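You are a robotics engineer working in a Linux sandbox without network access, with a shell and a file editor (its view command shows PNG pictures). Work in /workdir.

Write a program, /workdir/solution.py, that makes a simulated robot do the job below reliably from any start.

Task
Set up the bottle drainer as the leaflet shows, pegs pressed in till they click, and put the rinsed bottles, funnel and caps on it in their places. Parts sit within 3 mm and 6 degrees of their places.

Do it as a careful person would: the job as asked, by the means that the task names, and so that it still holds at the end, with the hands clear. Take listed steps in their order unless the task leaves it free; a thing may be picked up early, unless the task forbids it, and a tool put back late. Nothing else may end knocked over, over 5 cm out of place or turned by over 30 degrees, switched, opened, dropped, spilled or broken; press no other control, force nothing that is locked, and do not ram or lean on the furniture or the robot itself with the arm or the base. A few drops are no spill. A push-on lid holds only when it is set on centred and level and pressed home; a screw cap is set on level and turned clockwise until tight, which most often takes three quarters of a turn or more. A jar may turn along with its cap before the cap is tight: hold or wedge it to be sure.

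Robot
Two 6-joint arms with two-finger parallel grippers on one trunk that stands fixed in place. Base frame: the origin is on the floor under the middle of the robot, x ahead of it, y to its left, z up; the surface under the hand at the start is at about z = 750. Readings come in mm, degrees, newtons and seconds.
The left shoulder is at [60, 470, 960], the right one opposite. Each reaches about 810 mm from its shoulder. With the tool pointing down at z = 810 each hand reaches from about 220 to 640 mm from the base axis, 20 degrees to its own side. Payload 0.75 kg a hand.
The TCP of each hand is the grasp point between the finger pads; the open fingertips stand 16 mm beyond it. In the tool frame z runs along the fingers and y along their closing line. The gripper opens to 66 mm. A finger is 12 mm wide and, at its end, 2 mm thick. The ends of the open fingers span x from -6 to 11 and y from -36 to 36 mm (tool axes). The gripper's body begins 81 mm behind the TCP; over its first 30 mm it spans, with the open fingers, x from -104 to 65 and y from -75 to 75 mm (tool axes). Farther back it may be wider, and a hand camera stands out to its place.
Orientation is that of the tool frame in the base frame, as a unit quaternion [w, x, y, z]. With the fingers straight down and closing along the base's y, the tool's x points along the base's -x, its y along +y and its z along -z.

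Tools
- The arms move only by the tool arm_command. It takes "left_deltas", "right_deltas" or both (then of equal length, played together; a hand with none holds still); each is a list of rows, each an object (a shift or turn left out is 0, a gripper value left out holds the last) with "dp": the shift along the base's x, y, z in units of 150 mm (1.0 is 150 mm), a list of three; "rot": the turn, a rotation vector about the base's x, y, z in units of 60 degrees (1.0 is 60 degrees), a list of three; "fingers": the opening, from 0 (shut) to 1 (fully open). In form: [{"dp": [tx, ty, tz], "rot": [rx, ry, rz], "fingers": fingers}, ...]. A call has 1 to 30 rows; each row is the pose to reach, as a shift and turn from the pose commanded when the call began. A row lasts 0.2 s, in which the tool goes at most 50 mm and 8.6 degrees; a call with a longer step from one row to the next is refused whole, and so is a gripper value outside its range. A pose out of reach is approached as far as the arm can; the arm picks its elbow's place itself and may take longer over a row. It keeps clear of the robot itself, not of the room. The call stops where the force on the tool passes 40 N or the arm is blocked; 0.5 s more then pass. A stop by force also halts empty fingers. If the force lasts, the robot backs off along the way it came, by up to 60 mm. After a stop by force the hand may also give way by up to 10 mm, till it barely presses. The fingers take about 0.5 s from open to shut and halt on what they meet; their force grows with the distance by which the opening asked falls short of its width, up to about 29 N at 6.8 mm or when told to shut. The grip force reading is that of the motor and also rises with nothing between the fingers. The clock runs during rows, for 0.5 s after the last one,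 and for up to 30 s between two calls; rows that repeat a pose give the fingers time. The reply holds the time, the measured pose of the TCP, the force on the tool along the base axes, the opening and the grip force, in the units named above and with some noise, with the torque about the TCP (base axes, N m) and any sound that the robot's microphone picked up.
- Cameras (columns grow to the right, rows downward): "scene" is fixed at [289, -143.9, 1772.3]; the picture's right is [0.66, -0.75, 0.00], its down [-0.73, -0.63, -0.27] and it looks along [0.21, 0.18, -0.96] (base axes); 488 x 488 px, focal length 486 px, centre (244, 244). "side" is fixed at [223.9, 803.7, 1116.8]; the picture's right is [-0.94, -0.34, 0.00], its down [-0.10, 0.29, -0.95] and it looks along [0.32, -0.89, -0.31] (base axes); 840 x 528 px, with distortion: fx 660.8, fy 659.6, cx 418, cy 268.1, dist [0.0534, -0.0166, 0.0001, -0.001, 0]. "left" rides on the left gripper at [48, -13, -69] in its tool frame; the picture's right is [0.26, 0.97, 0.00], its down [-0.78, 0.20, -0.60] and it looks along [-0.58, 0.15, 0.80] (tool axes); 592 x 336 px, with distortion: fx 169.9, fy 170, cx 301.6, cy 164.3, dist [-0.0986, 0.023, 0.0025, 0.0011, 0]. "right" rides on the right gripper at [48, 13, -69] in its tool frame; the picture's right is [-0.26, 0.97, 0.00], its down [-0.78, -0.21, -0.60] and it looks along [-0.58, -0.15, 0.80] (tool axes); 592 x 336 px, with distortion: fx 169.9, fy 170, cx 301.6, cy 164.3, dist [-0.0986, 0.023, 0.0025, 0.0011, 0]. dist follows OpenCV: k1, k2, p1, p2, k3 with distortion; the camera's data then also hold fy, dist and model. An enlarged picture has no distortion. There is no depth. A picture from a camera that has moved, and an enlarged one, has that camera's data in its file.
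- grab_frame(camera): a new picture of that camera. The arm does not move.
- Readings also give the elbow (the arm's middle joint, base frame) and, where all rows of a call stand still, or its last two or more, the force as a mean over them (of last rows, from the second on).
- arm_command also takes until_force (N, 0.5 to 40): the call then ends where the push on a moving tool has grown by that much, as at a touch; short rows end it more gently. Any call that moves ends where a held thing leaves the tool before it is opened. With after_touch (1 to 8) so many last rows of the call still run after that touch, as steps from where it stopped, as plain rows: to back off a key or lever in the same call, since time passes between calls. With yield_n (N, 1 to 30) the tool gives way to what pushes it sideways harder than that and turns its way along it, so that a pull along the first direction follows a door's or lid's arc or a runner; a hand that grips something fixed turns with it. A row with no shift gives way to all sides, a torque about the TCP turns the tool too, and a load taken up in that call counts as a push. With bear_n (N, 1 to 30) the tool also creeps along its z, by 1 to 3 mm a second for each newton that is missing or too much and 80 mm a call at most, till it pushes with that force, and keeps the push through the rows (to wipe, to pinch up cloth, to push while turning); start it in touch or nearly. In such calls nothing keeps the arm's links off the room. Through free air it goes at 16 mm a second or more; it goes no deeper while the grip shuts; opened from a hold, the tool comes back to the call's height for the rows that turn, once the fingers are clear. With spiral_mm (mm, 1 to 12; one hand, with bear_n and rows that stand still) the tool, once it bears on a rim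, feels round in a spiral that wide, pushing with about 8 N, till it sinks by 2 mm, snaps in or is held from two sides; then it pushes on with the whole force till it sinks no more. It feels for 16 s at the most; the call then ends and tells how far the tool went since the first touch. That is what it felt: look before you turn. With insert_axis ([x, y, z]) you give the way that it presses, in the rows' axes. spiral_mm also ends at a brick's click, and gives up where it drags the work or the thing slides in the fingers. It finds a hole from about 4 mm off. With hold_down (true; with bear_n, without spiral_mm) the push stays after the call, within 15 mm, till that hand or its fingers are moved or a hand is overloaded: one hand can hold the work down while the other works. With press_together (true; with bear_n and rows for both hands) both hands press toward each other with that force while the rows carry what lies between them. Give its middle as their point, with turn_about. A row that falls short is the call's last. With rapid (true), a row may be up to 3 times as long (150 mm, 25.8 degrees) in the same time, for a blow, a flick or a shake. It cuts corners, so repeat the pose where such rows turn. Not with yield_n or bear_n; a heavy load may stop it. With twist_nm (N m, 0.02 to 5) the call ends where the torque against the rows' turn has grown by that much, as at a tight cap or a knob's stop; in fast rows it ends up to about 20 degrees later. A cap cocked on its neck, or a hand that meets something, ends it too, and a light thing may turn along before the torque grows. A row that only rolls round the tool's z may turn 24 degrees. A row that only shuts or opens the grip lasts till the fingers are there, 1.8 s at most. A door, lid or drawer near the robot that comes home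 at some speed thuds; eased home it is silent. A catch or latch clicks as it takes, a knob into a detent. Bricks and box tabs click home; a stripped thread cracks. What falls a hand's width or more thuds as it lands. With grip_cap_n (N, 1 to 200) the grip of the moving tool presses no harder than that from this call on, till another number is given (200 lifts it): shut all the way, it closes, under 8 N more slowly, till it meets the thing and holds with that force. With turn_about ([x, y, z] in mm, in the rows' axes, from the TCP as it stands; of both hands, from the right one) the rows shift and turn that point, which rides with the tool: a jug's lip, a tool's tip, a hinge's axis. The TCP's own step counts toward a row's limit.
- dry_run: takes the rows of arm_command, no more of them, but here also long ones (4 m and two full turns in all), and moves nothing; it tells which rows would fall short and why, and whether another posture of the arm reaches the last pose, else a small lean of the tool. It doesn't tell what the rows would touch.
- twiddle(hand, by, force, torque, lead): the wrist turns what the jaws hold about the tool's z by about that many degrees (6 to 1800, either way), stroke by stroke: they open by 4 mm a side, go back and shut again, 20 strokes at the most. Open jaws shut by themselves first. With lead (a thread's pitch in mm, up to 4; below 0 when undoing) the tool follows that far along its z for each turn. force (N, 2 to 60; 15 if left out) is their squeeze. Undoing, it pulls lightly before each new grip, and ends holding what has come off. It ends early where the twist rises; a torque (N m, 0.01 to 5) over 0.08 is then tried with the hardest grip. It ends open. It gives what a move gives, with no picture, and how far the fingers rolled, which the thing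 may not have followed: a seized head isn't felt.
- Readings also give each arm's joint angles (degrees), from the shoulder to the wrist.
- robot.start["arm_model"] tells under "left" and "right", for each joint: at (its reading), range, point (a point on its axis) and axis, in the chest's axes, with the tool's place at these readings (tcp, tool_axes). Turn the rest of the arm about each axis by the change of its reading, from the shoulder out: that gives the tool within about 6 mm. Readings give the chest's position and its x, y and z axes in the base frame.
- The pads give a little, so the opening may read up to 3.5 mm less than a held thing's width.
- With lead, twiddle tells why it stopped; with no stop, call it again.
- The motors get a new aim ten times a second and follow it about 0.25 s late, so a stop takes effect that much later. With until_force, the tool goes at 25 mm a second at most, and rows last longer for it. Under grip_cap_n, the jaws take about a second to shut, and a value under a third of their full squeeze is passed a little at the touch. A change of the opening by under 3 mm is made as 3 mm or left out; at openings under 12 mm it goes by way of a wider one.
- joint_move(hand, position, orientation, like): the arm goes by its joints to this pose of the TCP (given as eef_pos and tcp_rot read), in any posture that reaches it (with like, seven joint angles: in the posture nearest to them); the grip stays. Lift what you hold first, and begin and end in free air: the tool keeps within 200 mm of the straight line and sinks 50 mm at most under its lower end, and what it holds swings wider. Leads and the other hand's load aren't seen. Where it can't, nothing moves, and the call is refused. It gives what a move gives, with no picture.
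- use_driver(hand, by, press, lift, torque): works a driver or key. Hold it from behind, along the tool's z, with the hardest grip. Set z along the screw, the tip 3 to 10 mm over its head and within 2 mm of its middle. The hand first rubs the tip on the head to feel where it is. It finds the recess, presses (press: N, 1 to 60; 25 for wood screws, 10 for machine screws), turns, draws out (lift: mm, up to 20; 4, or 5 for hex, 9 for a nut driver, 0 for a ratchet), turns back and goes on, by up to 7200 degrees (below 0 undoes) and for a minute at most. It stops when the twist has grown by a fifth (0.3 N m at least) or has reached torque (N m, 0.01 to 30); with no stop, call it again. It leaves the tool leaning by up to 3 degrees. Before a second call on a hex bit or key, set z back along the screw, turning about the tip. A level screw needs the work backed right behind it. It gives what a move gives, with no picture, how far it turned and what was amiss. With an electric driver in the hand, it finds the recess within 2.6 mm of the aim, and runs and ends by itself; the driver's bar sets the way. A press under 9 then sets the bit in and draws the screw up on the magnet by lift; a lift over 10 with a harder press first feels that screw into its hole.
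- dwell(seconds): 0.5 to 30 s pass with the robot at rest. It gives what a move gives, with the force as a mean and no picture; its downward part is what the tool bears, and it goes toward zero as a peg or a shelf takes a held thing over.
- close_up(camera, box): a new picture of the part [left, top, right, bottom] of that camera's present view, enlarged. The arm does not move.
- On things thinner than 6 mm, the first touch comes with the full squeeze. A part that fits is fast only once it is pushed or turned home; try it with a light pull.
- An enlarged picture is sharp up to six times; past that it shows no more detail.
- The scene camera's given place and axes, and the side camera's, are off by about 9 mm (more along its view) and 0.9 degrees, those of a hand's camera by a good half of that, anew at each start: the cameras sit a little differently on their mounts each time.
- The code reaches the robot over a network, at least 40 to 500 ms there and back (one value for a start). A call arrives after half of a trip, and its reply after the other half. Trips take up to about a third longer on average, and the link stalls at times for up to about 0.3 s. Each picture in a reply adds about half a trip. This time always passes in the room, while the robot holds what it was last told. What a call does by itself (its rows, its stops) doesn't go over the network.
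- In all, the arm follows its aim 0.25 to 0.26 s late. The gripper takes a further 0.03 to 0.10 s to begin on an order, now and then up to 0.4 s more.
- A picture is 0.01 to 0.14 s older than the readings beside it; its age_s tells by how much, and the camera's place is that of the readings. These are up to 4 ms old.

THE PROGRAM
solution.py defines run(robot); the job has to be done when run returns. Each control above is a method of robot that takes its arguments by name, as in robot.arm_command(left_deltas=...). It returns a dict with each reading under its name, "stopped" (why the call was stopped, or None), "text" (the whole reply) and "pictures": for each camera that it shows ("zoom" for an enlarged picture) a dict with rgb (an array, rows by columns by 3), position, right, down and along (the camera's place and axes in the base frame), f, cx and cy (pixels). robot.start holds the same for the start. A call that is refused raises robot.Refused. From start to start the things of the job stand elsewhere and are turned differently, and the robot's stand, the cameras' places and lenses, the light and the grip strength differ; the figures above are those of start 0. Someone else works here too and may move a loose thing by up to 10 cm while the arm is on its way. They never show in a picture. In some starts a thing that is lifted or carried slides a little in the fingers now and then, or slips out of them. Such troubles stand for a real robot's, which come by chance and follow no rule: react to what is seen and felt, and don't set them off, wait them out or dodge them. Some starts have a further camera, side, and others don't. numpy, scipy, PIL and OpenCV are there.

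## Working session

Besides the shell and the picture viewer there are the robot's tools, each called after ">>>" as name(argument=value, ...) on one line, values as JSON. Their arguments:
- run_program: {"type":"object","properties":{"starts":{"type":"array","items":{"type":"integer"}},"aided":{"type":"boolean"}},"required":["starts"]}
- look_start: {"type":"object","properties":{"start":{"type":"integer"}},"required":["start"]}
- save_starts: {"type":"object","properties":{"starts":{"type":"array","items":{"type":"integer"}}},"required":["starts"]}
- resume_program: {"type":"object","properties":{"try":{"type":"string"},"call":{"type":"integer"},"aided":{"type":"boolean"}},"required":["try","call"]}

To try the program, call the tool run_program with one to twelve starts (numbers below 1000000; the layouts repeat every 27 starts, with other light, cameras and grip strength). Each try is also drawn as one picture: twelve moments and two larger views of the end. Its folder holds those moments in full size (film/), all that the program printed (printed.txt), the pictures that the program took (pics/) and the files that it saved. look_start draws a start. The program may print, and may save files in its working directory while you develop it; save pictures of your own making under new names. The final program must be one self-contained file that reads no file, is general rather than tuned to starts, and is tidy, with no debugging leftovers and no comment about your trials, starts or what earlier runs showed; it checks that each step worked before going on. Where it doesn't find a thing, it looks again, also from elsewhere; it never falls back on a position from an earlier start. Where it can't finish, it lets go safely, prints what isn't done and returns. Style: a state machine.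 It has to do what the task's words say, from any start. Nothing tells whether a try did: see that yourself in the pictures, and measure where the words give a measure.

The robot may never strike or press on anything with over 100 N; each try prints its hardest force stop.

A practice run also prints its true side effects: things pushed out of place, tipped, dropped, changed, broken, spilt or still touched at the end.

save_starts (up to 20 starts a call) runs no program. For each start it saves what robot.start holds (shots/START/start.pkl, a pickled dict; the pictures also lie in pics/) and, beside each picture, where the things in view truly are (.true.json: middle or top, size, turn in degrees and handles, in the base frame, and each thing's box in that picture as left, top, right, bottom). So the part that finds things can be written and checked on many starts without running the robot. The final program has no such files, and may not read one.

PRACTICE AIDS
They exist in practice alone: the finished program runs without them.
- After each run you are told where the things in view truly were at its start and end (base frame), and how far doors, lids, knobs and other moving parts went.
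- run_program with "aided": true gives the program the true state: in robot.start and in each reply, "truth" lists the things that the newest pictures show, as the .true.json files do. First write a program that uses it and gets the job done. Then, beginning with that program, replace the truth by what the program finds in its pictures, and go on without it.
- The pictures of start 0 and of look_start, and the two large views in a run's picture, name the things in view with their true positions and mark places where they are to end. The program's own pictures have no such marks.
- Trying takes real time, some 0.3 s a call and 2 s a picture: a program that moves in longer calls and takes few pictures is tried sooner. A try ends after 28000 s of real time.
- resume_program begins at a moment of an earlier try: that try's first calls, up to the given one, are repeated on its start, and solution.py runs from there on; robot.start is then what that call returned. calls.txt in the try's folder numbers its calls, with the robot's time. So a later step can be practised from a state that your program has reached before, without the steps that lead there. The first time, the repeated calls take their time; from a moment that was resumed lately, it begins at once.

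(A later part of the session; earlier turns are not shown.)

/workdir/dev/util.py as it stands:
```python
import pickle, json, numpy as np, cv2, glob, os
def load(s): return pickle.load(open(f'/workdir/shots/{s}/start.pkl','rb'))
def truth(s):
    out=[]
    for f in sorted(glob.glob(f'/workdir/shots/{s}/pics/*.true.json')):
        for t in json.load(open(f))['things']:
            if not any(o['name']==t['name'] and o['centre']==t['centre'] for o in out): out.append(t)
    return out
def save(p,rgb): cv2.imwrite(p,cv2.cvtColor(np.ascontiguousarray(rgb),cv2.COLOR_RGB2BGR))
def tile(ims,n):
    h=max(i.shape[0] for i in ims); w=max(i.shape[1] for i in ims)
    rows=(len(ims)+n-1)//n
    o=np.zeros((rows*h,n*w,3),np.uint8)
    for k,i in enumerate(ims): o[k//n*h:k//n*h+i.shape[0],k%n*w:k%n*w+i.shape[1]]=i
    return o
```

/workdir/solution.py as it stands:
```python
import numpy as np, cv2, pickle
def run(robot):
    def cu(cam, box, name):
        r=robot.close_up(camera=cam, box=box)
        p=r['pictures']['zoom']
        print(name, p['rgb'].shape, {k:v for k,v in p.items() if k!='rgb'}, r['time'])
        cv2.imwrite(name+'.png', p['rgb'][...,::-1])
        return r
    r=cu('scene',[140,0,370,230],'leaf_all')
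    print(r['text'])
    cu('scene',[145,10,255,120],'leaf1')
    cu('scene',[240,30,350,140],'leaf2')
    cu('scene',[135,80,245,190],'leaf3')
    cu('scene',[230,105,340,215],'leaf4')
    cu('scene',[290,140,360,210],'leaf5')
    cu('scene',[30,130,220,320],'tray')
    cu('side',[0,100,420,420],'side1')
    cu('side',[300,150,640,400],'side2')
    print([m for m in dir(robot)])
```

>>> run_program(starts=[7], aided=true)

```text
start 7: the program crashed; ended at 0 s after 1 calls; force stops 0; side effects: none; picture: runs/003_start7/film.png
truly, at the start (base frame, mm): bottle drainer middle [417.0, 41.0, 762.0], turned -91.0 degrees; cap rail middle [350.0, -253.0, 768.0], turned -91.0 degrees; rinsed pink bottle middle [462.0, 394.0, 771.0], turned -90.0 degrees; rinsed cap middle [285.0, -156.0, 763.0], turned -91.0 degrees; rinsed green bottle middle [462.0, 319.0, 771.0], turned -90.0 degrees; rinsed cap middle [284.0, -204.0, 763.0], turned -91.0 degrees; rinsed orange bottle middle [307.0, 319.0, 769.0], turned -90.0 degrees; rinsed cap middle [284.0, -252.0, 763.0], turned -91.0 degrees; rinsed purple bottle middle [307.0, 244.0, 769.0], turned -90.0 degrees; rinsed cap middle [460.0, -297.0, 759.0], turned 22.0 degrees; rinsed yellow bottle middle [307.0, 394.0, 769.0], turned -90.0 degrees; rinsed cap middle [282.0, -348.0, 763.0], turned -91.0 degrees; small funnel middle [470.0, 246.0, 787.0], turned -90.0 degrees; long peg middle [413.0, -154.0, 830.0], turned -91.0 degrees; long peg middle [413.0, -194.0, 830.0], turned -91.0 degrees; long peg middle [412.0, -234.0, 830.0], turned -91.0 degrees
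truly, at the end (base frame, mm): bottle drainer middle [417.0, 41.0, 762.0], turned -91.0 degrees; cap rail middle [350.0, -253.0, 768.0], turned -91.0 degrees; rinsed pink bottle middle [462.0, 394.0, 771.0], turned -90.0 degrees; rinsed cap middle [285.0, -156.0, 763.0], turned -91.0 degrees; rinsed green bottle middle [462.0, 319.0, 771.0], turned -90.0 degrees; rinsed cap middle [284.0, -204.0, 763.0], turned -91.0 degrees; rinsed orange bottle middle [307.0, 319.0, 769.0], turned -90.0 degrees; rinsed cap middle [284.0, -252.0, 763.0], turned -91.0 degrees; rinsed purple bottle middle [307.0, 244.0, 769.0], turned -90.0 degrees; rinsed cap middle [460.0, -297.0, 759.0], turned 22.0 degrees; rinsed yellow bottle middle [307.0, 394.0, 769.0], turned -90.0 degrees; rinsed cap middle [282.0, -348.0, 763.0], turned -91.0 degrees; small funnel middle [470.0, 246.0, 787.0], turned -90.0 degrees; long peg middle [413.0, -154.0, 830.0], turned -91.0 degrees; long peg middle [413.0, -194.0, 830.0], turned -91.0 degrees; long peg middle [412.0, -234.0, 830.0], turned -91.0 degrees
Traceback (most recent call last):
  File "solution.py", line 9, in run
    r=cu('scene',[140,0,370,230],'leaf_all')
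  File "solution.py", line 6, in cu
    print(name, p['rgb'].shape, {k:v for k,v in p.items() if k!='rgb'}, r['time'])
                                                                        ~^^^^^^^^
KeyError: 'time'
```

```bash
cd /workdir; sed -i "s/, r\['time'\])/)/" solution.py; ls -R runs | head -30
```

```text
runs:
003_start7

runs/003_start7:
calls.txt
film
film.png
pics
printed.txt
solution.py

runs/003_start7/film:
00_0s.png
01_0s.png
02_0s.png
03_0s.png
04_0s.png
05_0s.png
06_0s.png
07_0s.png
08_0s.png
09_0s.png
10_0s.png
11_0s.png

runs/003_start7/pics:
000_left.json
000_left.png
000_right.json
000_right.png
```

>>> run_program(starts=[7], aided=true)

```text
start 7: the program ran to its end; ended at 1 s after 9 calls; force stops 0; side effects: none; picture: runs/004_start7/film.png
truly, at the start (base frame, mm): bottle drainer middle [417.0, 41.0, 762.0], turned -91.0 degrees; cap rail middle [350.0, -253.0, 768.0], turned -91.0 degrees; rinsed pink bottle middle [462.0, 394.0, 771.0], turned -90.0 degrees; rinsed cap middle [285.0, -156.0, 763.0], turned -91.0 degrees; rinsed green bottle middle [462.0, 319.0, 771.0], turned -90.0 degrees; rinsed cap middle [284.0, -204.0, 763.0], turned -91.0 degrees; rinsed orange bottle middle [307.0, 319.0, 769.0], turned -90.0 degrees; rinsed cap middle [284.0, -252.0, 763.0], turned -91.0 degrees; rinsed purple bottle middle [307.0, 244.0, 769.0], turned -90.0 degrees; rinsed cap middle [460.0, -297.0, 759.0], turned 22.0 degrees; rinsed yellow bottle middle [307.0, 394.0, 769.0], turned -90.0 degrees; rinsed cap middle [282.0, -348.0, 763.0], turned -91.0 degrees; small funnel middle [470.0, 246.0, 787.0], turned -90.0 degrees; long peg middle [413.0, -154.0, 830.0], turned -91.0 degrees; long peg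 middle [413.0, -194.0, 830.0], turned -91.0 degrees; long peg middle [412.0, -234.0, 830.0], turned -91.0 degrees
truly, at the end (base frame, mm): bottle drainer middle [417.0, 41.0, 762.0], turned -91.0 degrees; cap rail middle [350.0, -253.0, 768.0], turned -91.0 degrees; rinsed pink bottle middle [462.0, 394.0, 771.0], turned -90.0 degrees; rinsed cap middle [285.0, -156.0, 763.0], turned -91.0 degrees; rinsed green bottle middle [462.0, 319.0, 771.0], turned -90.0 degrees; rinsed cap middle [284.0, -204.0, 763.0], turned -91.0 degrees; rinsed orange bottle middle [307.0, 319.0, 769.0], turned -90.0 degrees; rinsed cap middle [284.0, -252.0, 763.0], turned -91.0 degrees; rinsed purple bottle middle [307.0, 244.0, 769.0], turned -90.0 degrees; rinsed cap middle [460.0, -297.0, 759.0], turned 22.0 degrees; rinsed yellow bottle middle [307.0, 394.0, 769.0], turned -90.0 degrees; rinsed cap middle [282.0, -348.0, 763.0], turned -91.0 degrees; small funnel middle [470.0, 246.0, 787.0], turned -90.0 degrees; long peg middle [413.0, -154.0, 830.0], turned -91.0 degrees; long peg middle [413.0, -194.0, 830.0], turned -91.0 degrees; long peg middle [412.0, -234.0, 830.0], turned -91.0 degrees
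own
leaf1 (488, 488, 3) {'position': array([  15.5, -118.9, 2105.3]), 'right': array([ 0.3687, -0.9296,  0.    ]), 'down': array([-0.8782, -0.3483, -0.3279]), 'along': array([ 0.3048,  0.1209, -0.9447]), 'f': 2949.7, 'cx': 439.2, 'cy': 1038.1, 'age_s': 0.114}
leaf2 (488, 488, 3) {'position': array([  15.5, -118.9, 2105.3]), 'right': array([ 0.3687, -0.9296,  0.    ]), 'down': array([-0.8782, -0.3483, -0.3279]), 'along': array([ 0.3048,  0.1209, -0.9447]), 'f': 2949.7, 'cx': 17.7, 'cy': 949.4, 'age_s': 0.081}
leaf3 (488, 488, 3) {'position': array([  15.5, -118.9, 2105.3]), 'right': array([ 0.3687, -0.9296,  0.    ]), 'down': array([-0.8782, -0.3483, -0.3279]), 'along': array([ 0.3048,  0.1209, -0.9447]), 'f': 2949.7, 'cx': 483.6, 'cy': 727.6, 'age_s': 0.114}
leaf4 (488, 488, 3) {'position': array([  15.5, -118.9, 2105.3]), 'right': array([ 0.3687, -0.9296,  0.    ]), 'down': array([-0.8782, -0.3483, -0.3279]), 'along': array([ 0.3048,  0.1209, -0.9447]), 'f': 2949.7, 'cx': 62.1, 'cy': 616.7, 'age_s': 0.081}
leaf5 (488, 488, 3) {'position': array([  15.5, -118.9, 2105.3]), 'right': array([ 0.3687, -0.9296,  0.    ]), 'down': array([-0.8782, -0.3483, -0.3279]), 'along': array([ 0.3048,  0.1209, -0.9447]), 'f': 4635.2, 'cx': -320.7, 'cy': 725.0, 'age_s': 0.058}
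tray (488, 488, 3) {'position': array([  15.5, -118.9, 2105.3]), 'right': array([ 0.3687, -0.9296,  0.    ]), 'down': array([-0.8782, -0.3483, -0.3279]), 'along': array([ 0.3048,  0.1209, -0.9447]), 'f': 1707.7, 'cx': 549.6, 'cy': 292.8, 'age_s': 0.091}
side1 (526, 840, 3) {'position': array([ 162.1,  857.5, 1131.9]), 'right': array([-0.9751, -0.2218,  0.    ]), 'down': array([-0.0734,  0.3228, -0.9436]), 'along': array([ 0.2092, -0.9201, -0.3311]), 'f': 1063.5, 'cx': 706.0, 'cy': 276.0, 'age_s': 0.117}
side2 (526, 840, 3) {'position': array([ 162.1,  857.5, 1131.9]), 'right': array([-0.9751, -0.2218,  0.    ]), 'down': array([-0.0734,  0.3228, -0.9436]), 'along': array([ 0.2092, -0.9201, -0.3311]), 'f': 1359.7, 'cx': 311.5, 'cy': 248.3, 'age_s': 0.114}
['Refused', '__class__', '__delattr__', '__dict__', '__dir__', '__doc__', '__eq__', '__firstlineno__', '__format__', '__ge__', '__getattr__', '__getattribute__', '__getstate__', '__gt__', '__hash__', '__init__', '__init_subclass__', '__le__', '__lt__', '__module__', '__ne__', '__new__', '__reduce__', '__reduce_ex__', '__repr__', '__setattr__', '__sizeof__', '__static_attributes__', '__str__', '__subclasshook__', '__weakref__', '_answer', '_n', 'start']
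```

```bash
cd /workdir; ls runs/004_start7 runs/004_start7/pics; head -c 1500 runs/004_start7/printed.txt; cd dev; python3 -c "
from util import *
ims=[cv2.imread(f'../runs/004_start7/{n}.png')[...,::-1] for n in ['leaf1','leaf2','leaf_all','leaf3','leaf4','leaf5']]
save('../v/a.png',tile(ims,3))
ims=[cv2.imread(f'../runs/004_start7/{n}.png')[...,::-1] for n in ['side1','side2','tray']]
save('../v/b.png',tile(ims,2))
"
```

```text
runs/004_start7:
calls.txt
film
film.png
leaf1.png
leaf2.png
leaf3.png
leaf4.png
leaf5.png
leaf_all.png
pics
printed.txt
side1.png
side2.png
solution.py
tray.png

runs/004_start7/pics:
000_left.json
000_left.png
000_right.json
000_right.png
000_scene.json
000_scene.png
000_side.json
000_side.png
001_zoom.json
001_zoom.png
002_zoom.json
002_zoom.png
003_zoom.json
003_zoom.png
004_zoom.json
004_zoom.png
005_zoom.json
005_zoom.png
006_zoom.json
006_zoom.png
007_zoom.json
007_zoom.png
008_zoom.json
008_zoom.png
009_zoom.json
009_zoom.png
leaf_all (488, 488, 3) {'position': array([  15.5, -118.9, 2105.3]), 'right': array([ 0.3687, -0.9296,  0.    ]), 'down': array([-0.8782, -0.3483, -0.3279]), 'along': array([ 0.3048,  0.1209, -0.9447]), 'f': 1410.7, 'cx': 220.7, 'cy': 517.7, 'age_s': 0.091}
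2.12 times; it has an f, cx and cy of its own
leaf1 (488, 488, 3) {'position': array([  15.5, -118.9, 2105.3]), 'right': array([ 0.3687, -0.9296,  0.    ]), 'down': array([-0.8782, -0.3483, -0.3279]), 'along': array([ 0.3048,  0.1209, -0.9447]), 'f': 2949.7, 'cx': 439.2, 'cy': 1038.1, 'age_s': 0.114}
leaf2 (488, 488, 3) {'position': array([  15.5, -118.9, 2105.3]), 'right': array([ 0.3687, -0.9296,  0.    ]), 'down': array([-0.8782, -0.3483, -0.3279]), 'along': array([ 0.3048,  0.1209, -0.9447]), 'f': 2949.7, 'cx': 17.7, 'cy': 949.4, 'age_s': 0.081}
leaf3 (488, 488, 3) {'position': array([  15.5, -118.9, 2105.3]), 'right': array([ 0.3687, -0.9296,  0.    ]), 'down': array([-0.8782, -0.3483, -0.3279]), 'along': array([ 0.3048,  0.1209, -0.9447]), 'f': 2949.7, 'cx': 483.6, 'cy': 727.6, 'age_s': 0.114}
leaf4 (488, 488, 3) {'position': array([  15.5, -118.9, 2105.3]), 'right': array([ 0.3687, -0.9296,  0.    ]), 'down': array([-0.8782, -0.3483, -0.3279]), 'along': array([ 0.3048,  0.1209, -0.9447]), 'f': 2949.7, 'cx': 62.1, 'cy': 616.7, 'age_s': 0.081}
leaf5 (488, 488, 3) {'position': array([  15.5, -118.9, 2105.3]), 'right': array([ 0.3687, -0.9296,  0.    ]), 'down': array([-0.8782, -0.3483, -0.3279]), 'along': array([ 0.304
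```

View /workdir/v/a.png

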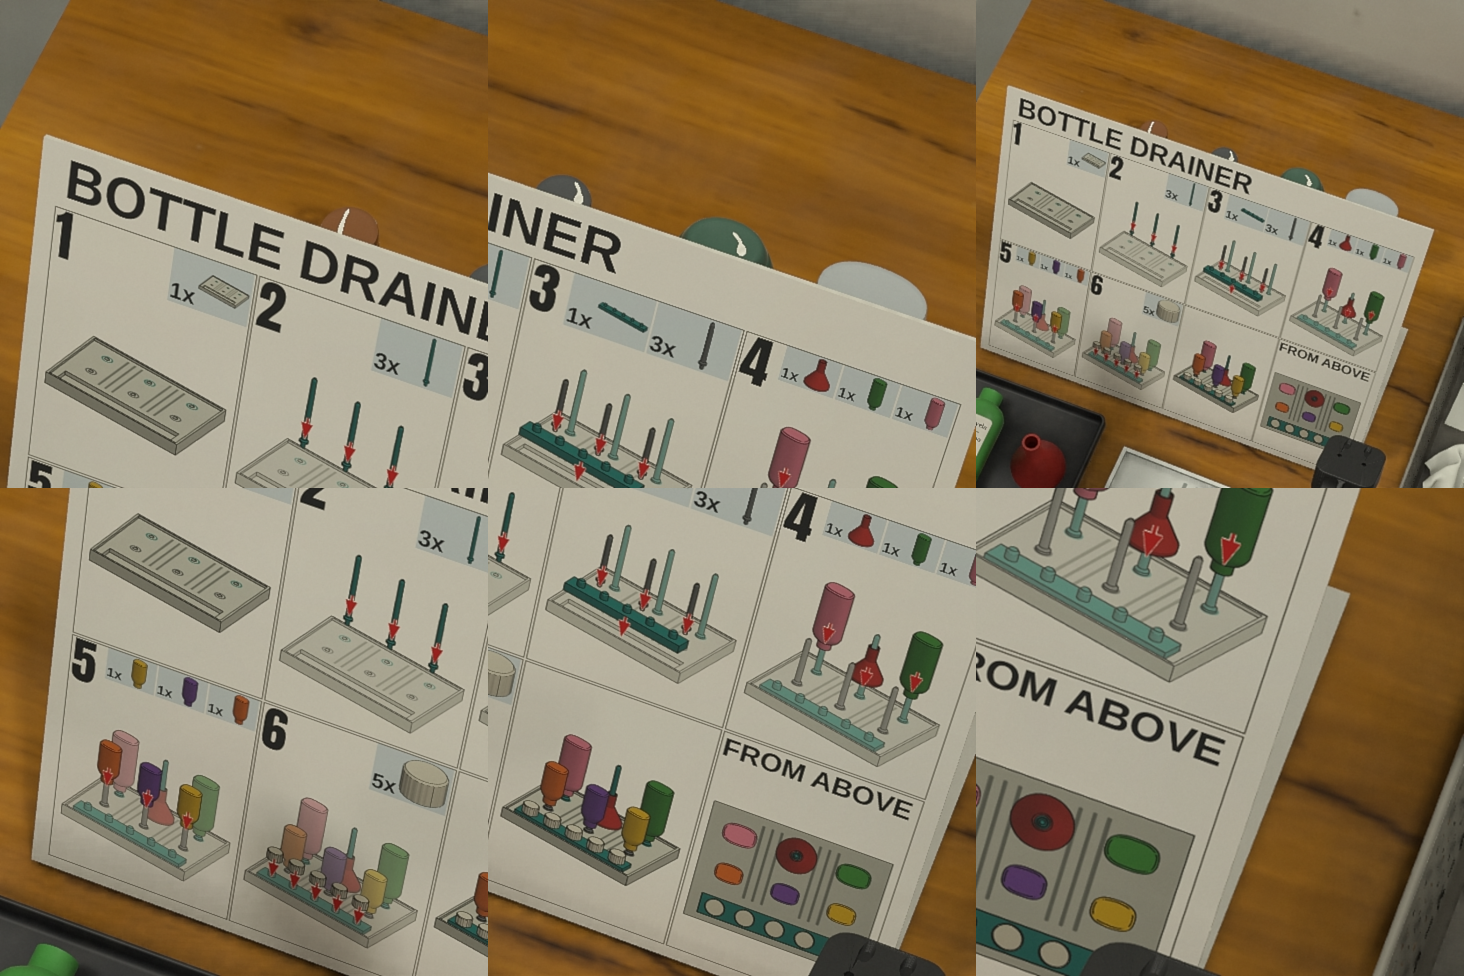

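View /workdir/v/b.png

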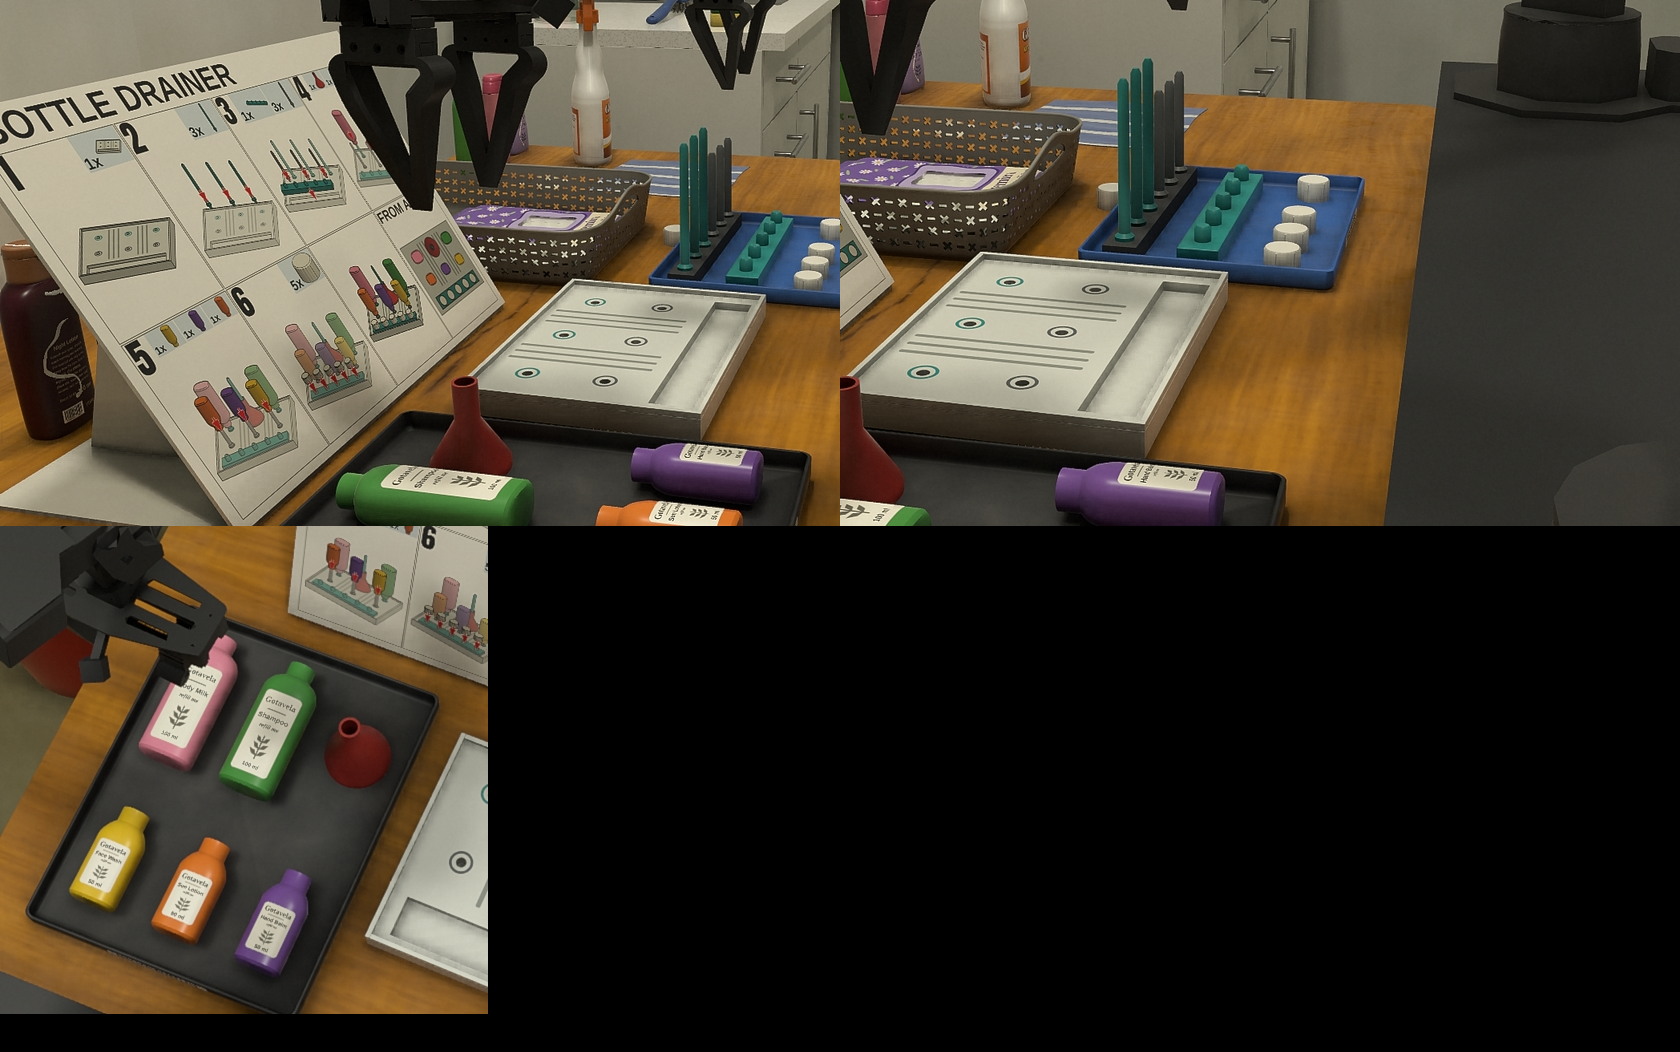

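View /workdir/runs/004_start7/film.png

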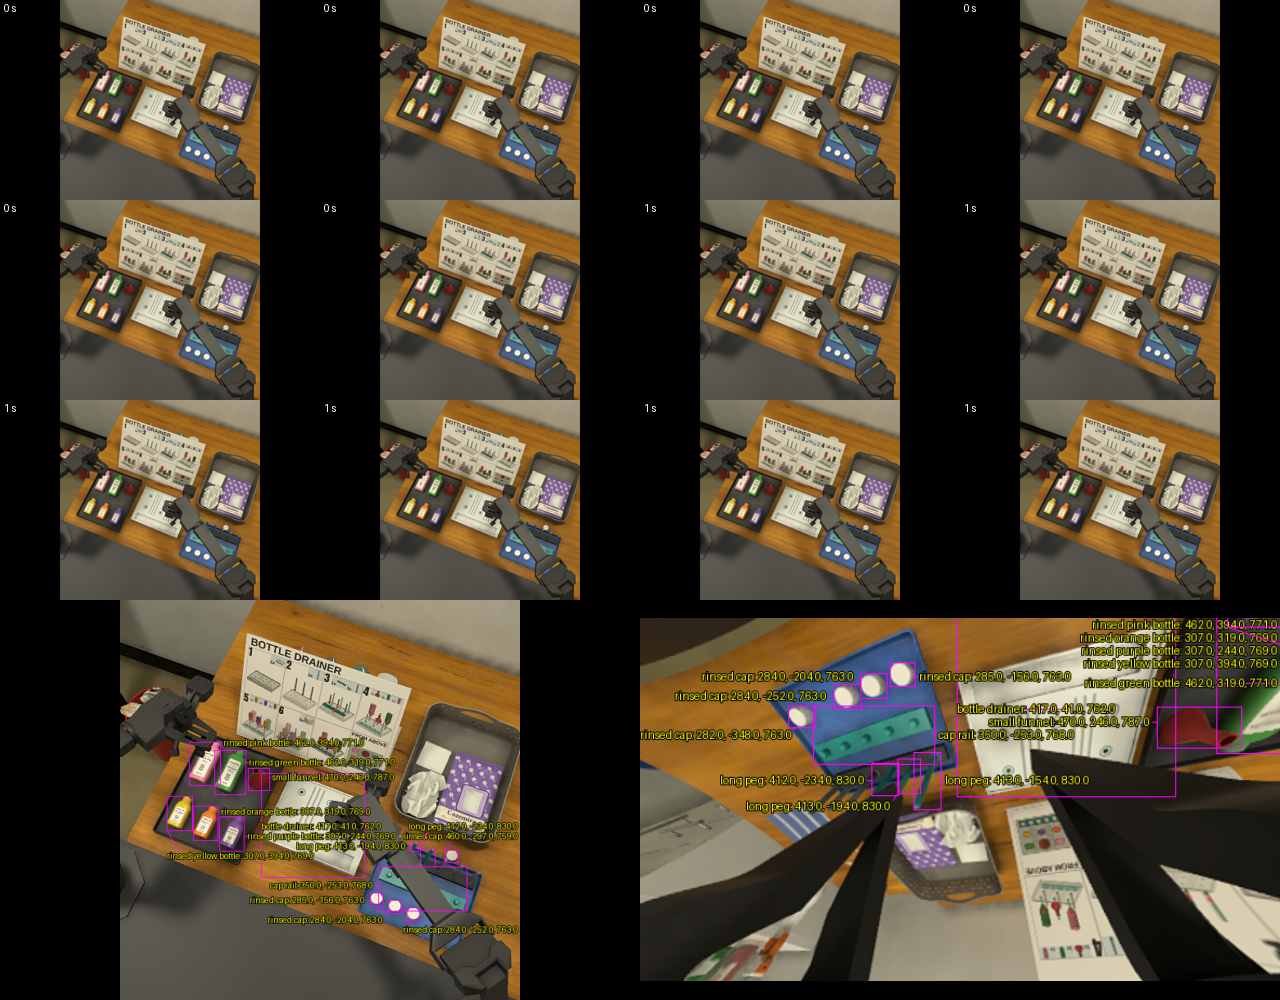

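View /workdir/v/scenes1.png

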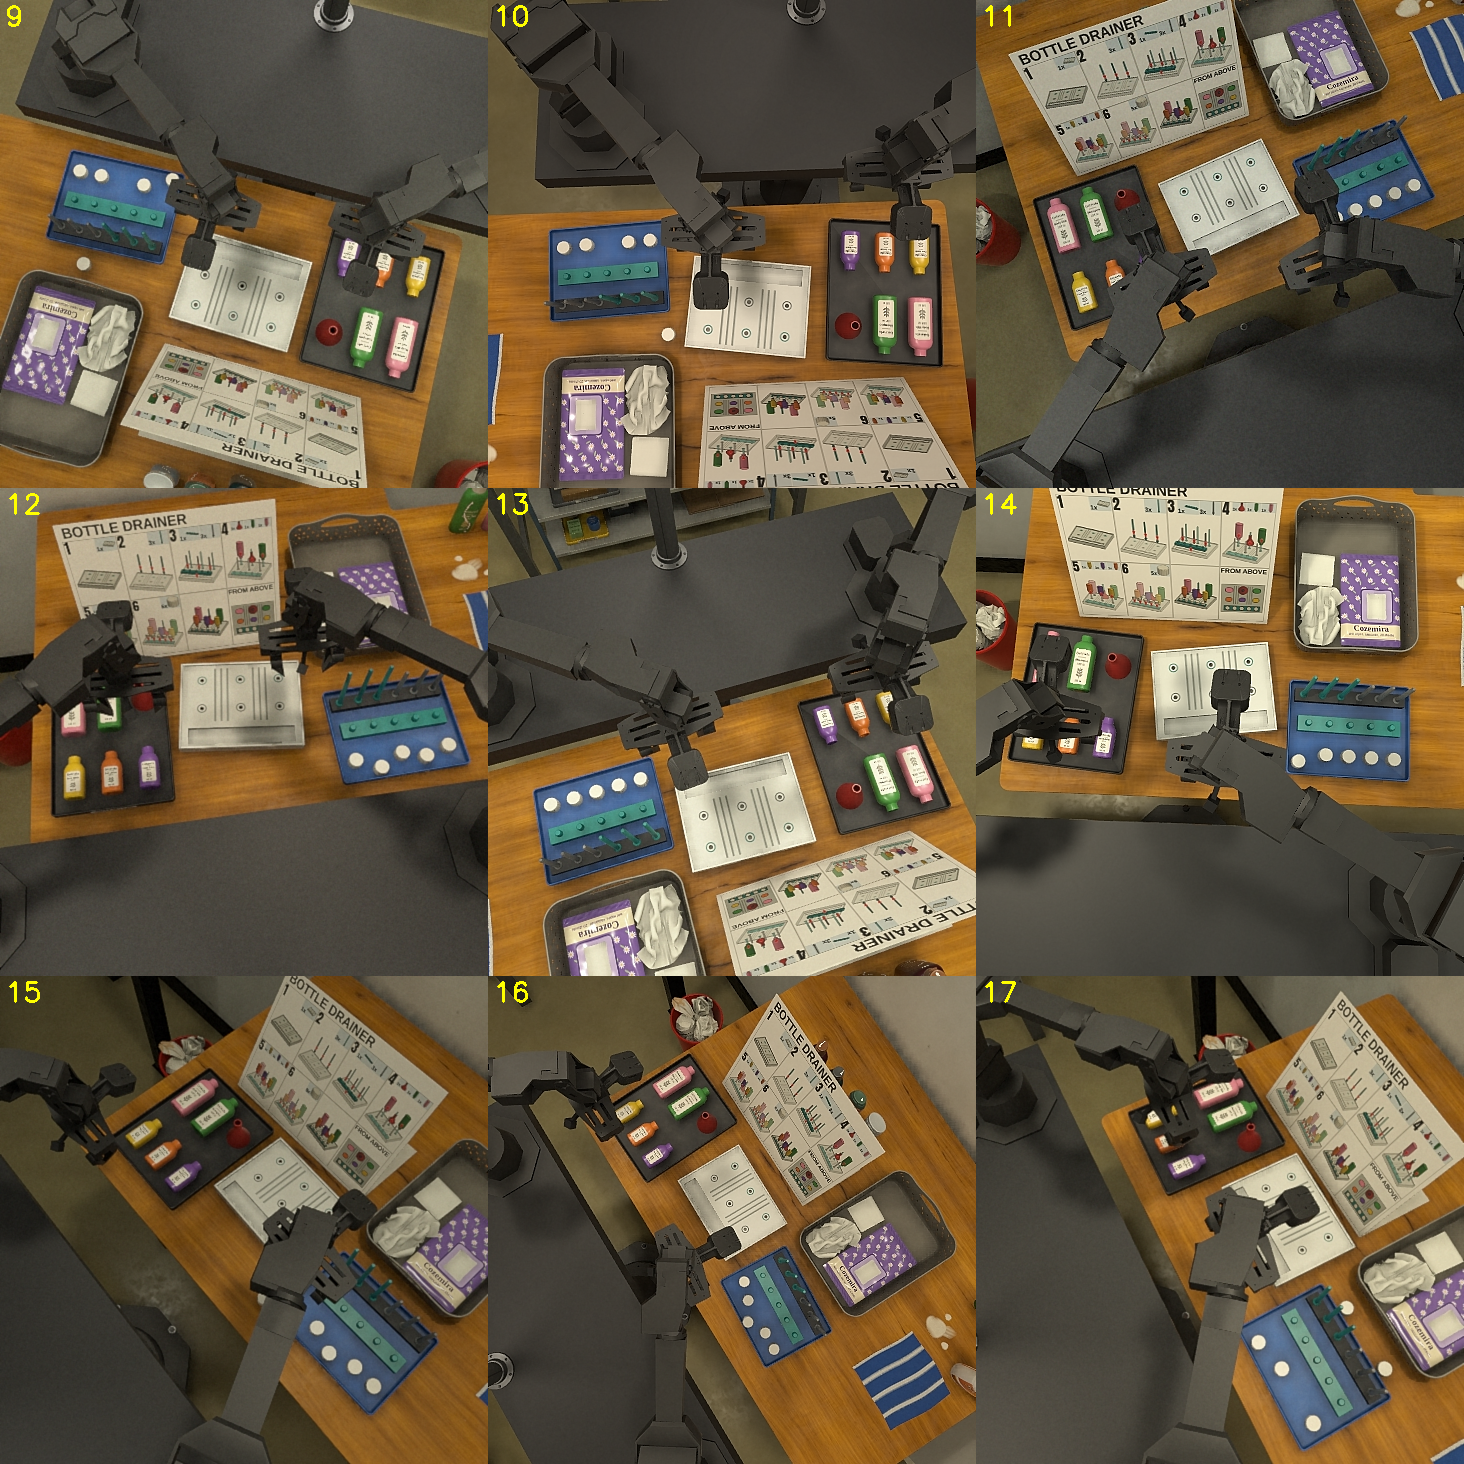

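View /workdir/v/scenes2.png

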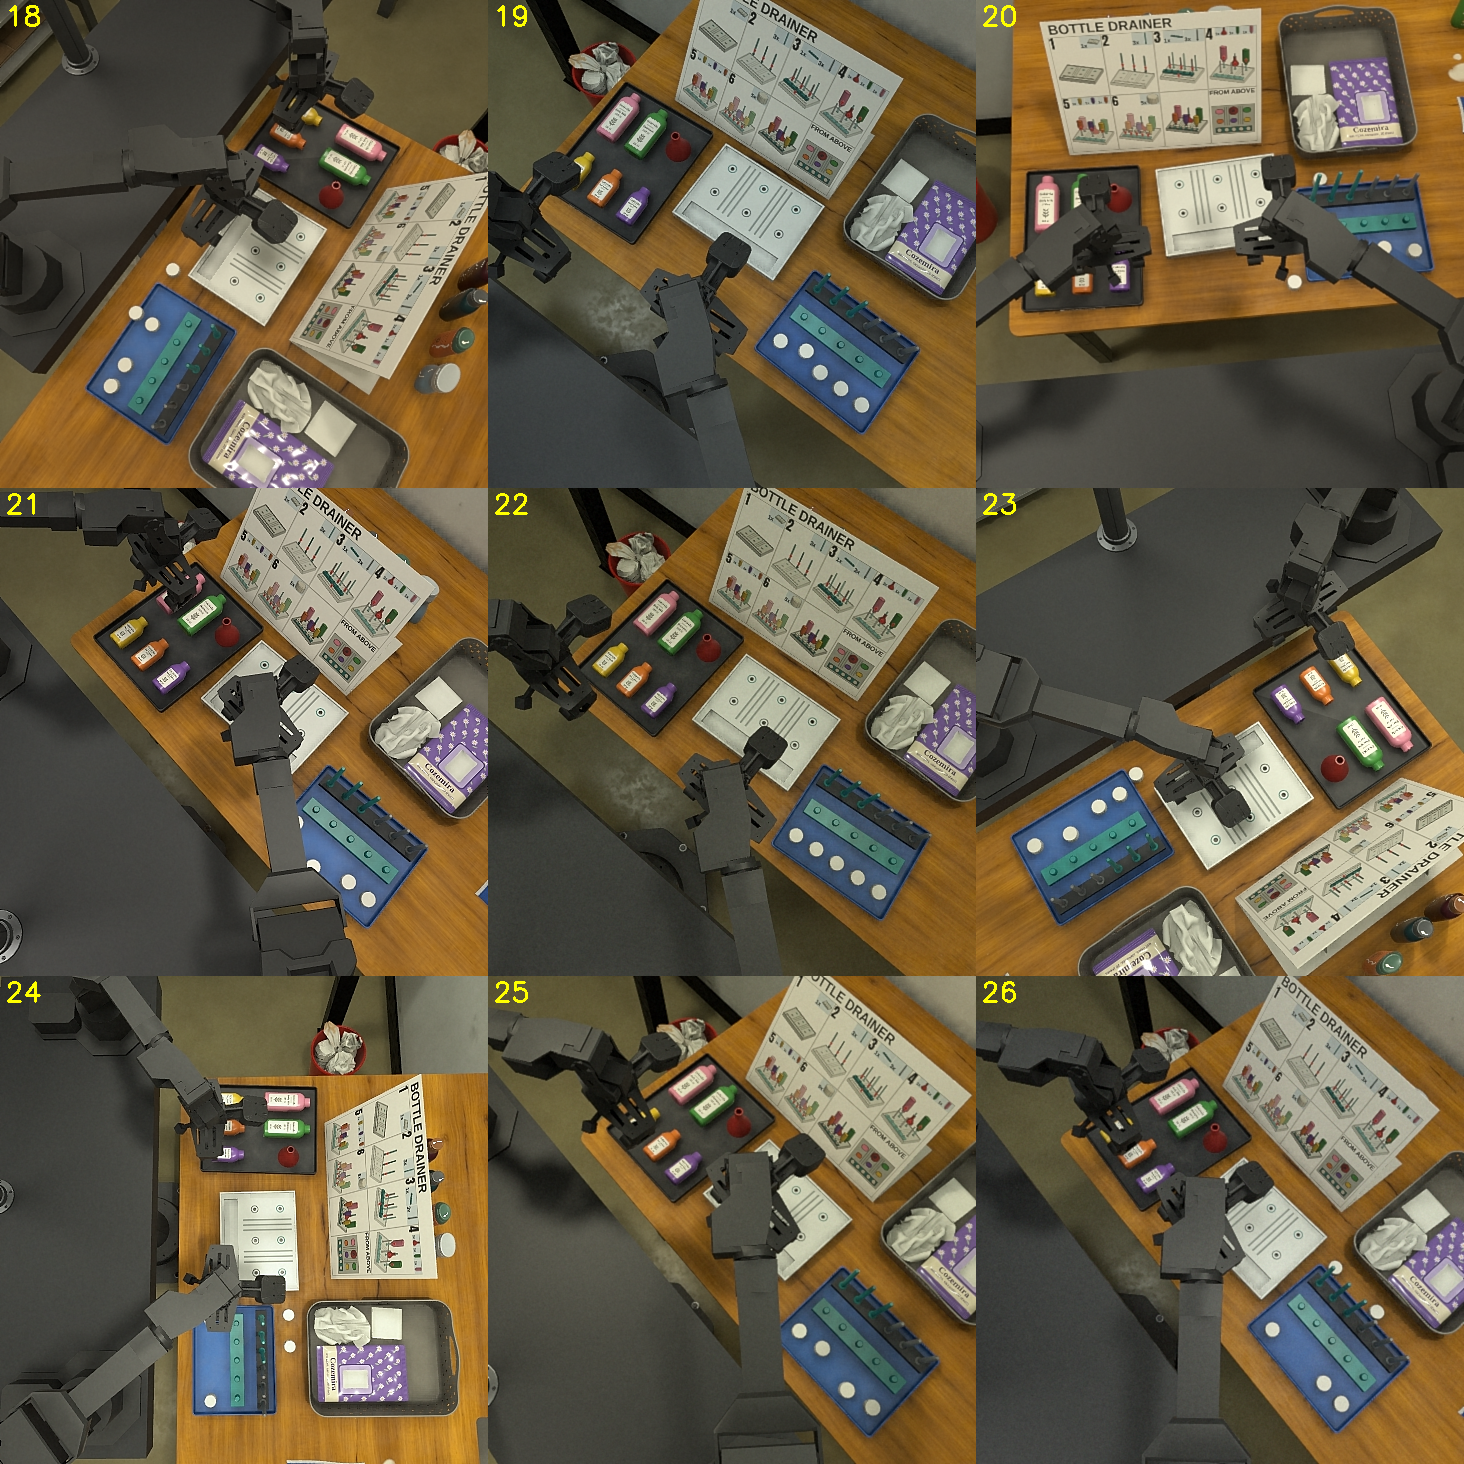

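>>> save_starts(starts=[27,28,29,30,100,101,102,103,1000,1001,1002,1003,54321,54322,54323,777777,777778,777779,999998,999999])

```text
shots/27: start.pkl, pics/000_scene.true.json, pics/000_right.true.json, pics/000_left.true.json, pics/000_side.true.json
shots/28: start.pkl, pics/000_scene.true.json, pics/000_right.true.json, pics/000_left.true.json, pics/000_side.true.json
shots/29: start.pkl, pics/000_scene.true.json, pics/000_right.true.json, pics/000_left.true.json, pics/000_side.true.json
shots/30: start.pkl, pics/000_scene.true.json, pics/000_right.true.json, pics/000_left.true.json, pics/000_side.true.json
shots/100: start.pkl, pics/000_scene.true.json, pics/000_right.true.json, pics/000_left.true.json, pics/000_side.true.json
shots/101: start.pkl, pics/000_scene.true.json, pics/000_right.true.json, pics/000_left.true.json, pics/000_side.true.json
shots/102: start.pkl, pics/000_scene.true.json, pics/000_right.true.json, pics/000_left.true.json, pics/000_side.true.json
shots/103: start.pkl, pics/000_scene.true.json, pics/000_right.true.json, pics/000_left.true.json, pics/000_side.true.json
shots/1000: start.pkl, pics/000_scene.true.json, pics/000_right.true.json, pics/000_left.true.json, pics/000_side.true.json
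shots/1001: start.pkl, pics/000_scene.true.json, pics/000_right.true.json, pics/000_left.true.json, pics/000_side.true.json
shots/1002: start.pkl, pics/000_scene.true.json, pics/000_right.true.json, pics/000_left.true.json, pics/000_side.true.json
shots/1003: start.pkl, pics/000_scene.true.json, pics/000_right.true.json, pics/000_left.true.json, pics/000_side.true.json
shots/54321: start.pkl, pics/000_scene.true.json, pics/000_right.true.json, pics/000_left.true.json, pics/000_side.true.json
shots/54322: start.pkl, pics/000_scene.true.json, pics/000_right.true.json, pics/000_left.true.json, pics/000_side.true.json
shots/54323: start.pkl, pics/000_scene.true.json, pics/000_right.true.json, pics/000_left.true.json, pics/000_side.true.json
shots/777777: start.pkl, pics/000_scene.true.json, pics/000_right.true.json, pics/000_left.true.json, pics/000_side.true.json
shots/777778: start.pkl, pics/000_scene.true.json, pics/000_right.true.json, pics/000_left.true.json, pics/000_side.true.json
shots/777779: start.pkl, pics/000_scene.true.json, pics/000_right.true.json, pics/000_left.true.json, pics/000_side.true.json
shots/999998: start.pkl, pics/000_scene.true.json, pics/000_right.true.json, pics/000_left.true.json, pics/000_side.true.json
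shots/999999: start.pkl, pics/000_scene.true.json, pics/000_right.true.json, pics/000_left.true.json, pics/000_side.true.json
```

```bash
cd /workdir; cat > dev/base0.py <<'E'
import numpy as np, cv2, pickle, time
from scipy.spatial.transform import Rotation as Rot
def quatR(q): return Rot.from_quat([q[1],q[2],q[3],q[0]]).as_matrix()
def rv(v,deg=True): return Rot.from_rotvec(np.array(v,float),degrees=deg).as_matrix()
DOWN=np.diag([-1.,1,-1])
class Bot:
    def __init__(s,robot):
        s.r=robot; s.last=robot.start; s.log=[]
    def pose(s,h): return np.array(s.last[h+'_eef_pos']),quatR(s.last[h+'_tcp_rot'])
    def rel(s,h,dp=(0,0,0),rot=(0,0,0),fingers=None,hold=0,speed=40,n=None,**kw):
        dp=np.array(dp,float); rot=np.array(rot,float)
        n=n or int(max(1,np.ceil(np.linalg.norm(dp)/speed),np.ceil(np.linalg.norm(rot)/8)))
        rows=[]
        for i in list(range(1,n+1))+[n]*hold:
            d={'dp':list(dp*i/n/150),'rot':list(rot*i/n/60)}
            if fingers is not None: d['fingers']=fingers
            rows.append(d)
        t=time.time()
        s.last=s.r.arm_command(**{h+'_deltas':rows},**kw)
        s.dt=time.time()-t
        return s.last
    def goto(s,h,p,R=DOWN,**kw):
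        p0,R0=s.pose(h)
        return s.rel(h,np.array(p)-p0,Rot.from_matrix(R@R0.T).as_rotvec(degrees=True),**kw)
    def show(s,h,tag=''):
        p,R=s.pose(h); l=s.last
        print(tag,'t',l['time'],p,np.round(Rot.from_matrix(R@DOWN.T).as_rotvec(degrees=True),2),'F',l[h+'_ft_force'],'op',l[h+'_opening'],l[h+'_finger_force'],l['stopped'],'dt %.2f'%s.dt)
    def snap(s,cam,tag,box=None):
        t=time.time()
        r=s.r.grab_frame(camera=cam) if box is None else s.r.close_up(camera=cam,box=[float(b) for b in box])
        p=r['pictures'][cam if box is None else 'zoom']
        s.log.append(dict(tag=tag,cam=cam,pic=p,read={k:v for k,v in s.last.items() if k not in('pictures','text','arm_model')},truth=r.get('truth'),dt=time.time()-t))
        return p
    def dump(s): pickle.dump(dict(log=s.log,start=s.r.start),open('log.pkl','wb'))
def proj0(p,X):
    d=np.array(X,float)-p['position']; z=d@p['along']
    return np.array([p['cx']+p['f']*(d@p['right'])/z,p['cy']+p['f']*(d@p['down'])/z])
E
cat dev/base0.py - > solution.py <<'E'
def run(robot):
    b=Bot(robot)
    T={t['name']:t for t in robot.start['truth']}
    print(robot.start['truth'][0])
    r=b.goto('right',[250,-550,1100]); print(r['text']); print(r.keys(), r['pictures'].keys()); b.show('right')
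    b.goto('left',[250,600,1100]); b.show('left')
    sc=robot.start['pictures']['scene']
    def z(X,w,tag):
        u=proj0(sc,X); b.snap('scene',tag,[u[0]-w,u[1]-w,u[0]+w,u[1]+w]); print(tag,b.log[-1]['dt'])
    c=np.array(T['bottle drainer']['centre'])
    z(c,85,'drainer')
    for dx in(-45,45):
        for dy in(-60,60): z(c+[dx,dy,0],42,'dq')
    z(T['cap rail']['centre'],85,'parts')
    b.snap('scene','all'); print(b.log[-1]['dt'])
    b.goto('right',[c[0],c[1],950]); b.show('right','over')
    b.rel('right',hold=3); b.show('right','hold')
    b.snap('right','over'); print(b.log[-1]['dt'])
    for ax in range(3):
        for d in (1,1,1,1,1,1,-1,-1,-1,-1,-1,-1,-1,-1,5,5,-5,-5):
            v=np.zeros(3); v[ax]=d
            b.rel('right',v); b.show('right',str(v))
    r=robot.dwell(seconds=2); print(r['text'])
    b.dump()
E
```

```text
(no output)
```

>>> run_program(starts=[13], aided=true)

```text
start 13: the program ran to its end; ended at 56 s after 67 calls; force stops 0; side effects: none; picture: runs/006_start13/film.png
truly, at the start (base frame, mm): bottle drainer middle [427.0, -9.0, 762.0], turned -93.0 degrees; cap rail middle [366.0, -294.0, 768.0], turned -90.0 degrees; rinsed pink bottle middle [462.0, 368.0, 771.0], turned -93.0 degrees; rinsed cap middle [300.0, -198.0, 763.0], turned -90.0 degrees; rinsed green bottle middle [458.0, 293.0, 771.0], turned -93.0 degrees; rinsed cap middle [300.0, -246.0, 763.0], turned -90.0 degrees; rinsed orange bottle middle [303.0, 301.0, 769.0], turned -93.0 degrees; rinsed cap middle [300.0, -294.0, 763.0], turned -90.0 degrees; rinsed purple bottle middle [300.0, 226.0, 769.0], turned -93.0 degrees; rinsed cap middle [300.0, -342.0, 763.0], turned -90.0 degrees; rinsed yellow bottle middle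 [307.0, 376.0, 769.0], turned -93.0 degrees; rinsed cap middle [300.0, -390.0, 763.0], turned -90.0 degrees; small funnel middle [462.0, 219.0, 787.0], turned -93.0 degrees; long peg middle [428.0, -194.0, 830.0], turned -90.0 degrees; long peg middle [428.0, -234.0, 830.0], turned -90.0 degrees; long peg middle [428.0, -274.0, 830.0], turned -90.0 degrees
truly, at the end (base frame, mm): bottle drainer middle [427.0, -9.0, 762.0], turned -93.0 degrees; cap rail middle [366.0, -294.0, 768.0], turned -90.0 degrees; rinsed pink bottle middle [462.0, 368.0, 771.0], turned -93.0 degrees; rinsed cap middle [300.0, -198.0, 763.0], turned -90.0 degrees; rinsed green bottle middle [458.0, 293.0, 771.0], turned -93.0 degrees; rinsed cap middle [300.0, -246.0, 763.0], turned -90.0 degrees; rinsed orange bottle middle [303.0, 301.0, 769.0], turned -93.0 degrees; rinsed cap middle [300.0, -294.0, 763.0], turned -90.0 degrees; rinsed purple bottle middle [300.0, 226.0, 769.0], turned -93.0 degrees; rinsed cap middle [300.0, -342.0, 763.0], turned -90.0 degrees; rinsed yellow bottle middle [307.0, 376.0, 769.0], turned -93.0 degrees; rinsed cap middle [300.0, -390.0, 763.0], turned -90.0 degrees; small funnel middle [462.0, 219.0, 787.0], turned -93.0 degrees; long peg middle [428.0, -194.0, 830.0], turned -90.0 degrees; long peg middle [428.0, -234.0, 830.0], turned -90.0 degrees; long peg middle [428.0, -274.0, 830.0], turned -90.0 degrees
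 ] F [-1.6, -0.5, -5.3] op 65.9 0.1 None dt 0.62
[0. 0. 1.] t 41.7 [417.  -29.  930.2] [-2.29  1.37  0.  ] F [-1.5, -1.7, -5.5] op 65.9 0.1 None dt 0.59
[0. 0. 1.] t 42.4 [417.3 -28.9 934.1] [-2.06  1.26  0.  ] F [8.0, 10.6, 0.0] op 65.9 0.1 None dt 0.65
[0. 0. 1.] t 43.2 [417.1 -29.2 933.9] [-2.06  1.26  0.  ] F [-3.2, -2.9, -5.1] op 65.9 0.0 None dt 0.56
[0. 0. 1.] t 44.0 [417.3 -28.9 936.5] [-1.95  1.15  0.  ] F [-3.3, -3.8, -4.3] op 65.9 0.0 None dt 0.77
[ 0.  0. -1.] t 44.8 [417.8 -28.7 938.4] [-1.83  1.03  0.  ] F [-4.7, -5.2, -4.7] op 65.9 0.2 None dt 1.08
[ 0.  0. -1.] t 45.5 [417.8 -28.5 937.5] [-1.83  1.03  0.  ] F [11.3, 14.9, 2.9] op 65.9 0.1 None dt 0.64
[ 0.  0. -1.] t 46.3 [417.6 -29.1 935.1] [-2.06  1.15 -0.11] F [12.6, 15.9, 2.7] op 65.9 0.1 None dt 0.58
[ 0.  0. -1.] t 47.1 [417.1 -29.4 929.7] [-2.29  1.37 -0.11] F [15.4, 18.7, 2.5] op 65.9 0.1 None dt 0.60
[ 0.  0. -1.] t 48.0 [417.3 -29.2 929.8] [-2.18  1.26 -0.11] F [15.6, 18.6, 1.8] op 65.9 0.1 None dt 0.64
[ 0.  0. -1.] t 48.7 [416.7 -30.  926.3] [-2.41  1.49 -0.11] F [15.9, 20.5, 2.8] op 65.9 0.0 None dt 0.57
[ 0.  0. -1.] t 49.5 [416.8 -30.4 924.9] [-2.41  1.49 -0.11] F [16.6, 21.1, 2.1] op 65.9 0.0 None dt 0.59
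[ 0.  0. -1.] t 50.2 [416.8 -30.5 924.6] [-2.41  1.49 -0.11] F [17.4, 21.2, 1.9] op 65.9 0.0 None dt 1.13
[0. 0. 5.] t 51.0 [416.9 -30.3 928.7] [-2.41  1.37 -0.11] F [-0.6, -1.0, -6.1] op 65.9 0.1 None dt 0.67
[0. 0. 5.] t 51.8 [417.5 -29.7 942.3] [-1.72  0.92  0.  ] F [-5.3, -6.1, -5.2] op 65.9 0.1 None dt 0.60
[ 0.  0. -5.] t 52.5 [418.1 -29.2 939.7] [-1.6  0.8  0. ] F [9.0, 12.8, 2.4] op 65.9 0.1 None dt 0.58
[ 0.  0. -5.] t 53.3 [417.5 -29.4 928.1] [-2.06  1.15  0.  ] F [14.1, 17.6, 2.3] op 65.9 0.0 None dt 0.59
time: 55.9
left_eef_pos: [248.6, 599.2, 1103.5]
left_tcp_rot: [0.003, -0.002, 1.0, -0.007]
left_ft_force: [-0.8, -0.2, 0.2]
left_mean force: [-0.56, -0.52, 0.0]
left_wrist_torque: [0.02, 0.0, 0.03]
left_opening: 65.9
left_finger_force: 0.1
left_joint angles: [-35.1, -23.9, 0.0, 105.3, 0.8, 98.8, -34.8]
left_elbow: [5.0, 431.0, 1258.2]
right_eef_pos: [417.5, -29.7, 928.0]
right_tcp_rot: [-0.01, 0.0, 1.0, -0.018]
right_ft_force: [11.9, 16.8, 1.9]
right_mean force: [13.89, 17.53, 2.31]
right_wrist_torque: [-0.17, 0.14, -0.04]
right_opening: 65.9
right_finger_force: 0.1
right_joint angles: [51.0, 54.3, 0.0, 27.9, -0.3, 100.3, 50.9]
right_elbow: [234.8, -254.0, 1087.0]
chest position: [0.1, -0.1, 959.8]
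chest axes: [[1.0, 0.0, 0.0], [0.0, 1.0, 0.0], [0.0, 0.0, 1.0]]
```

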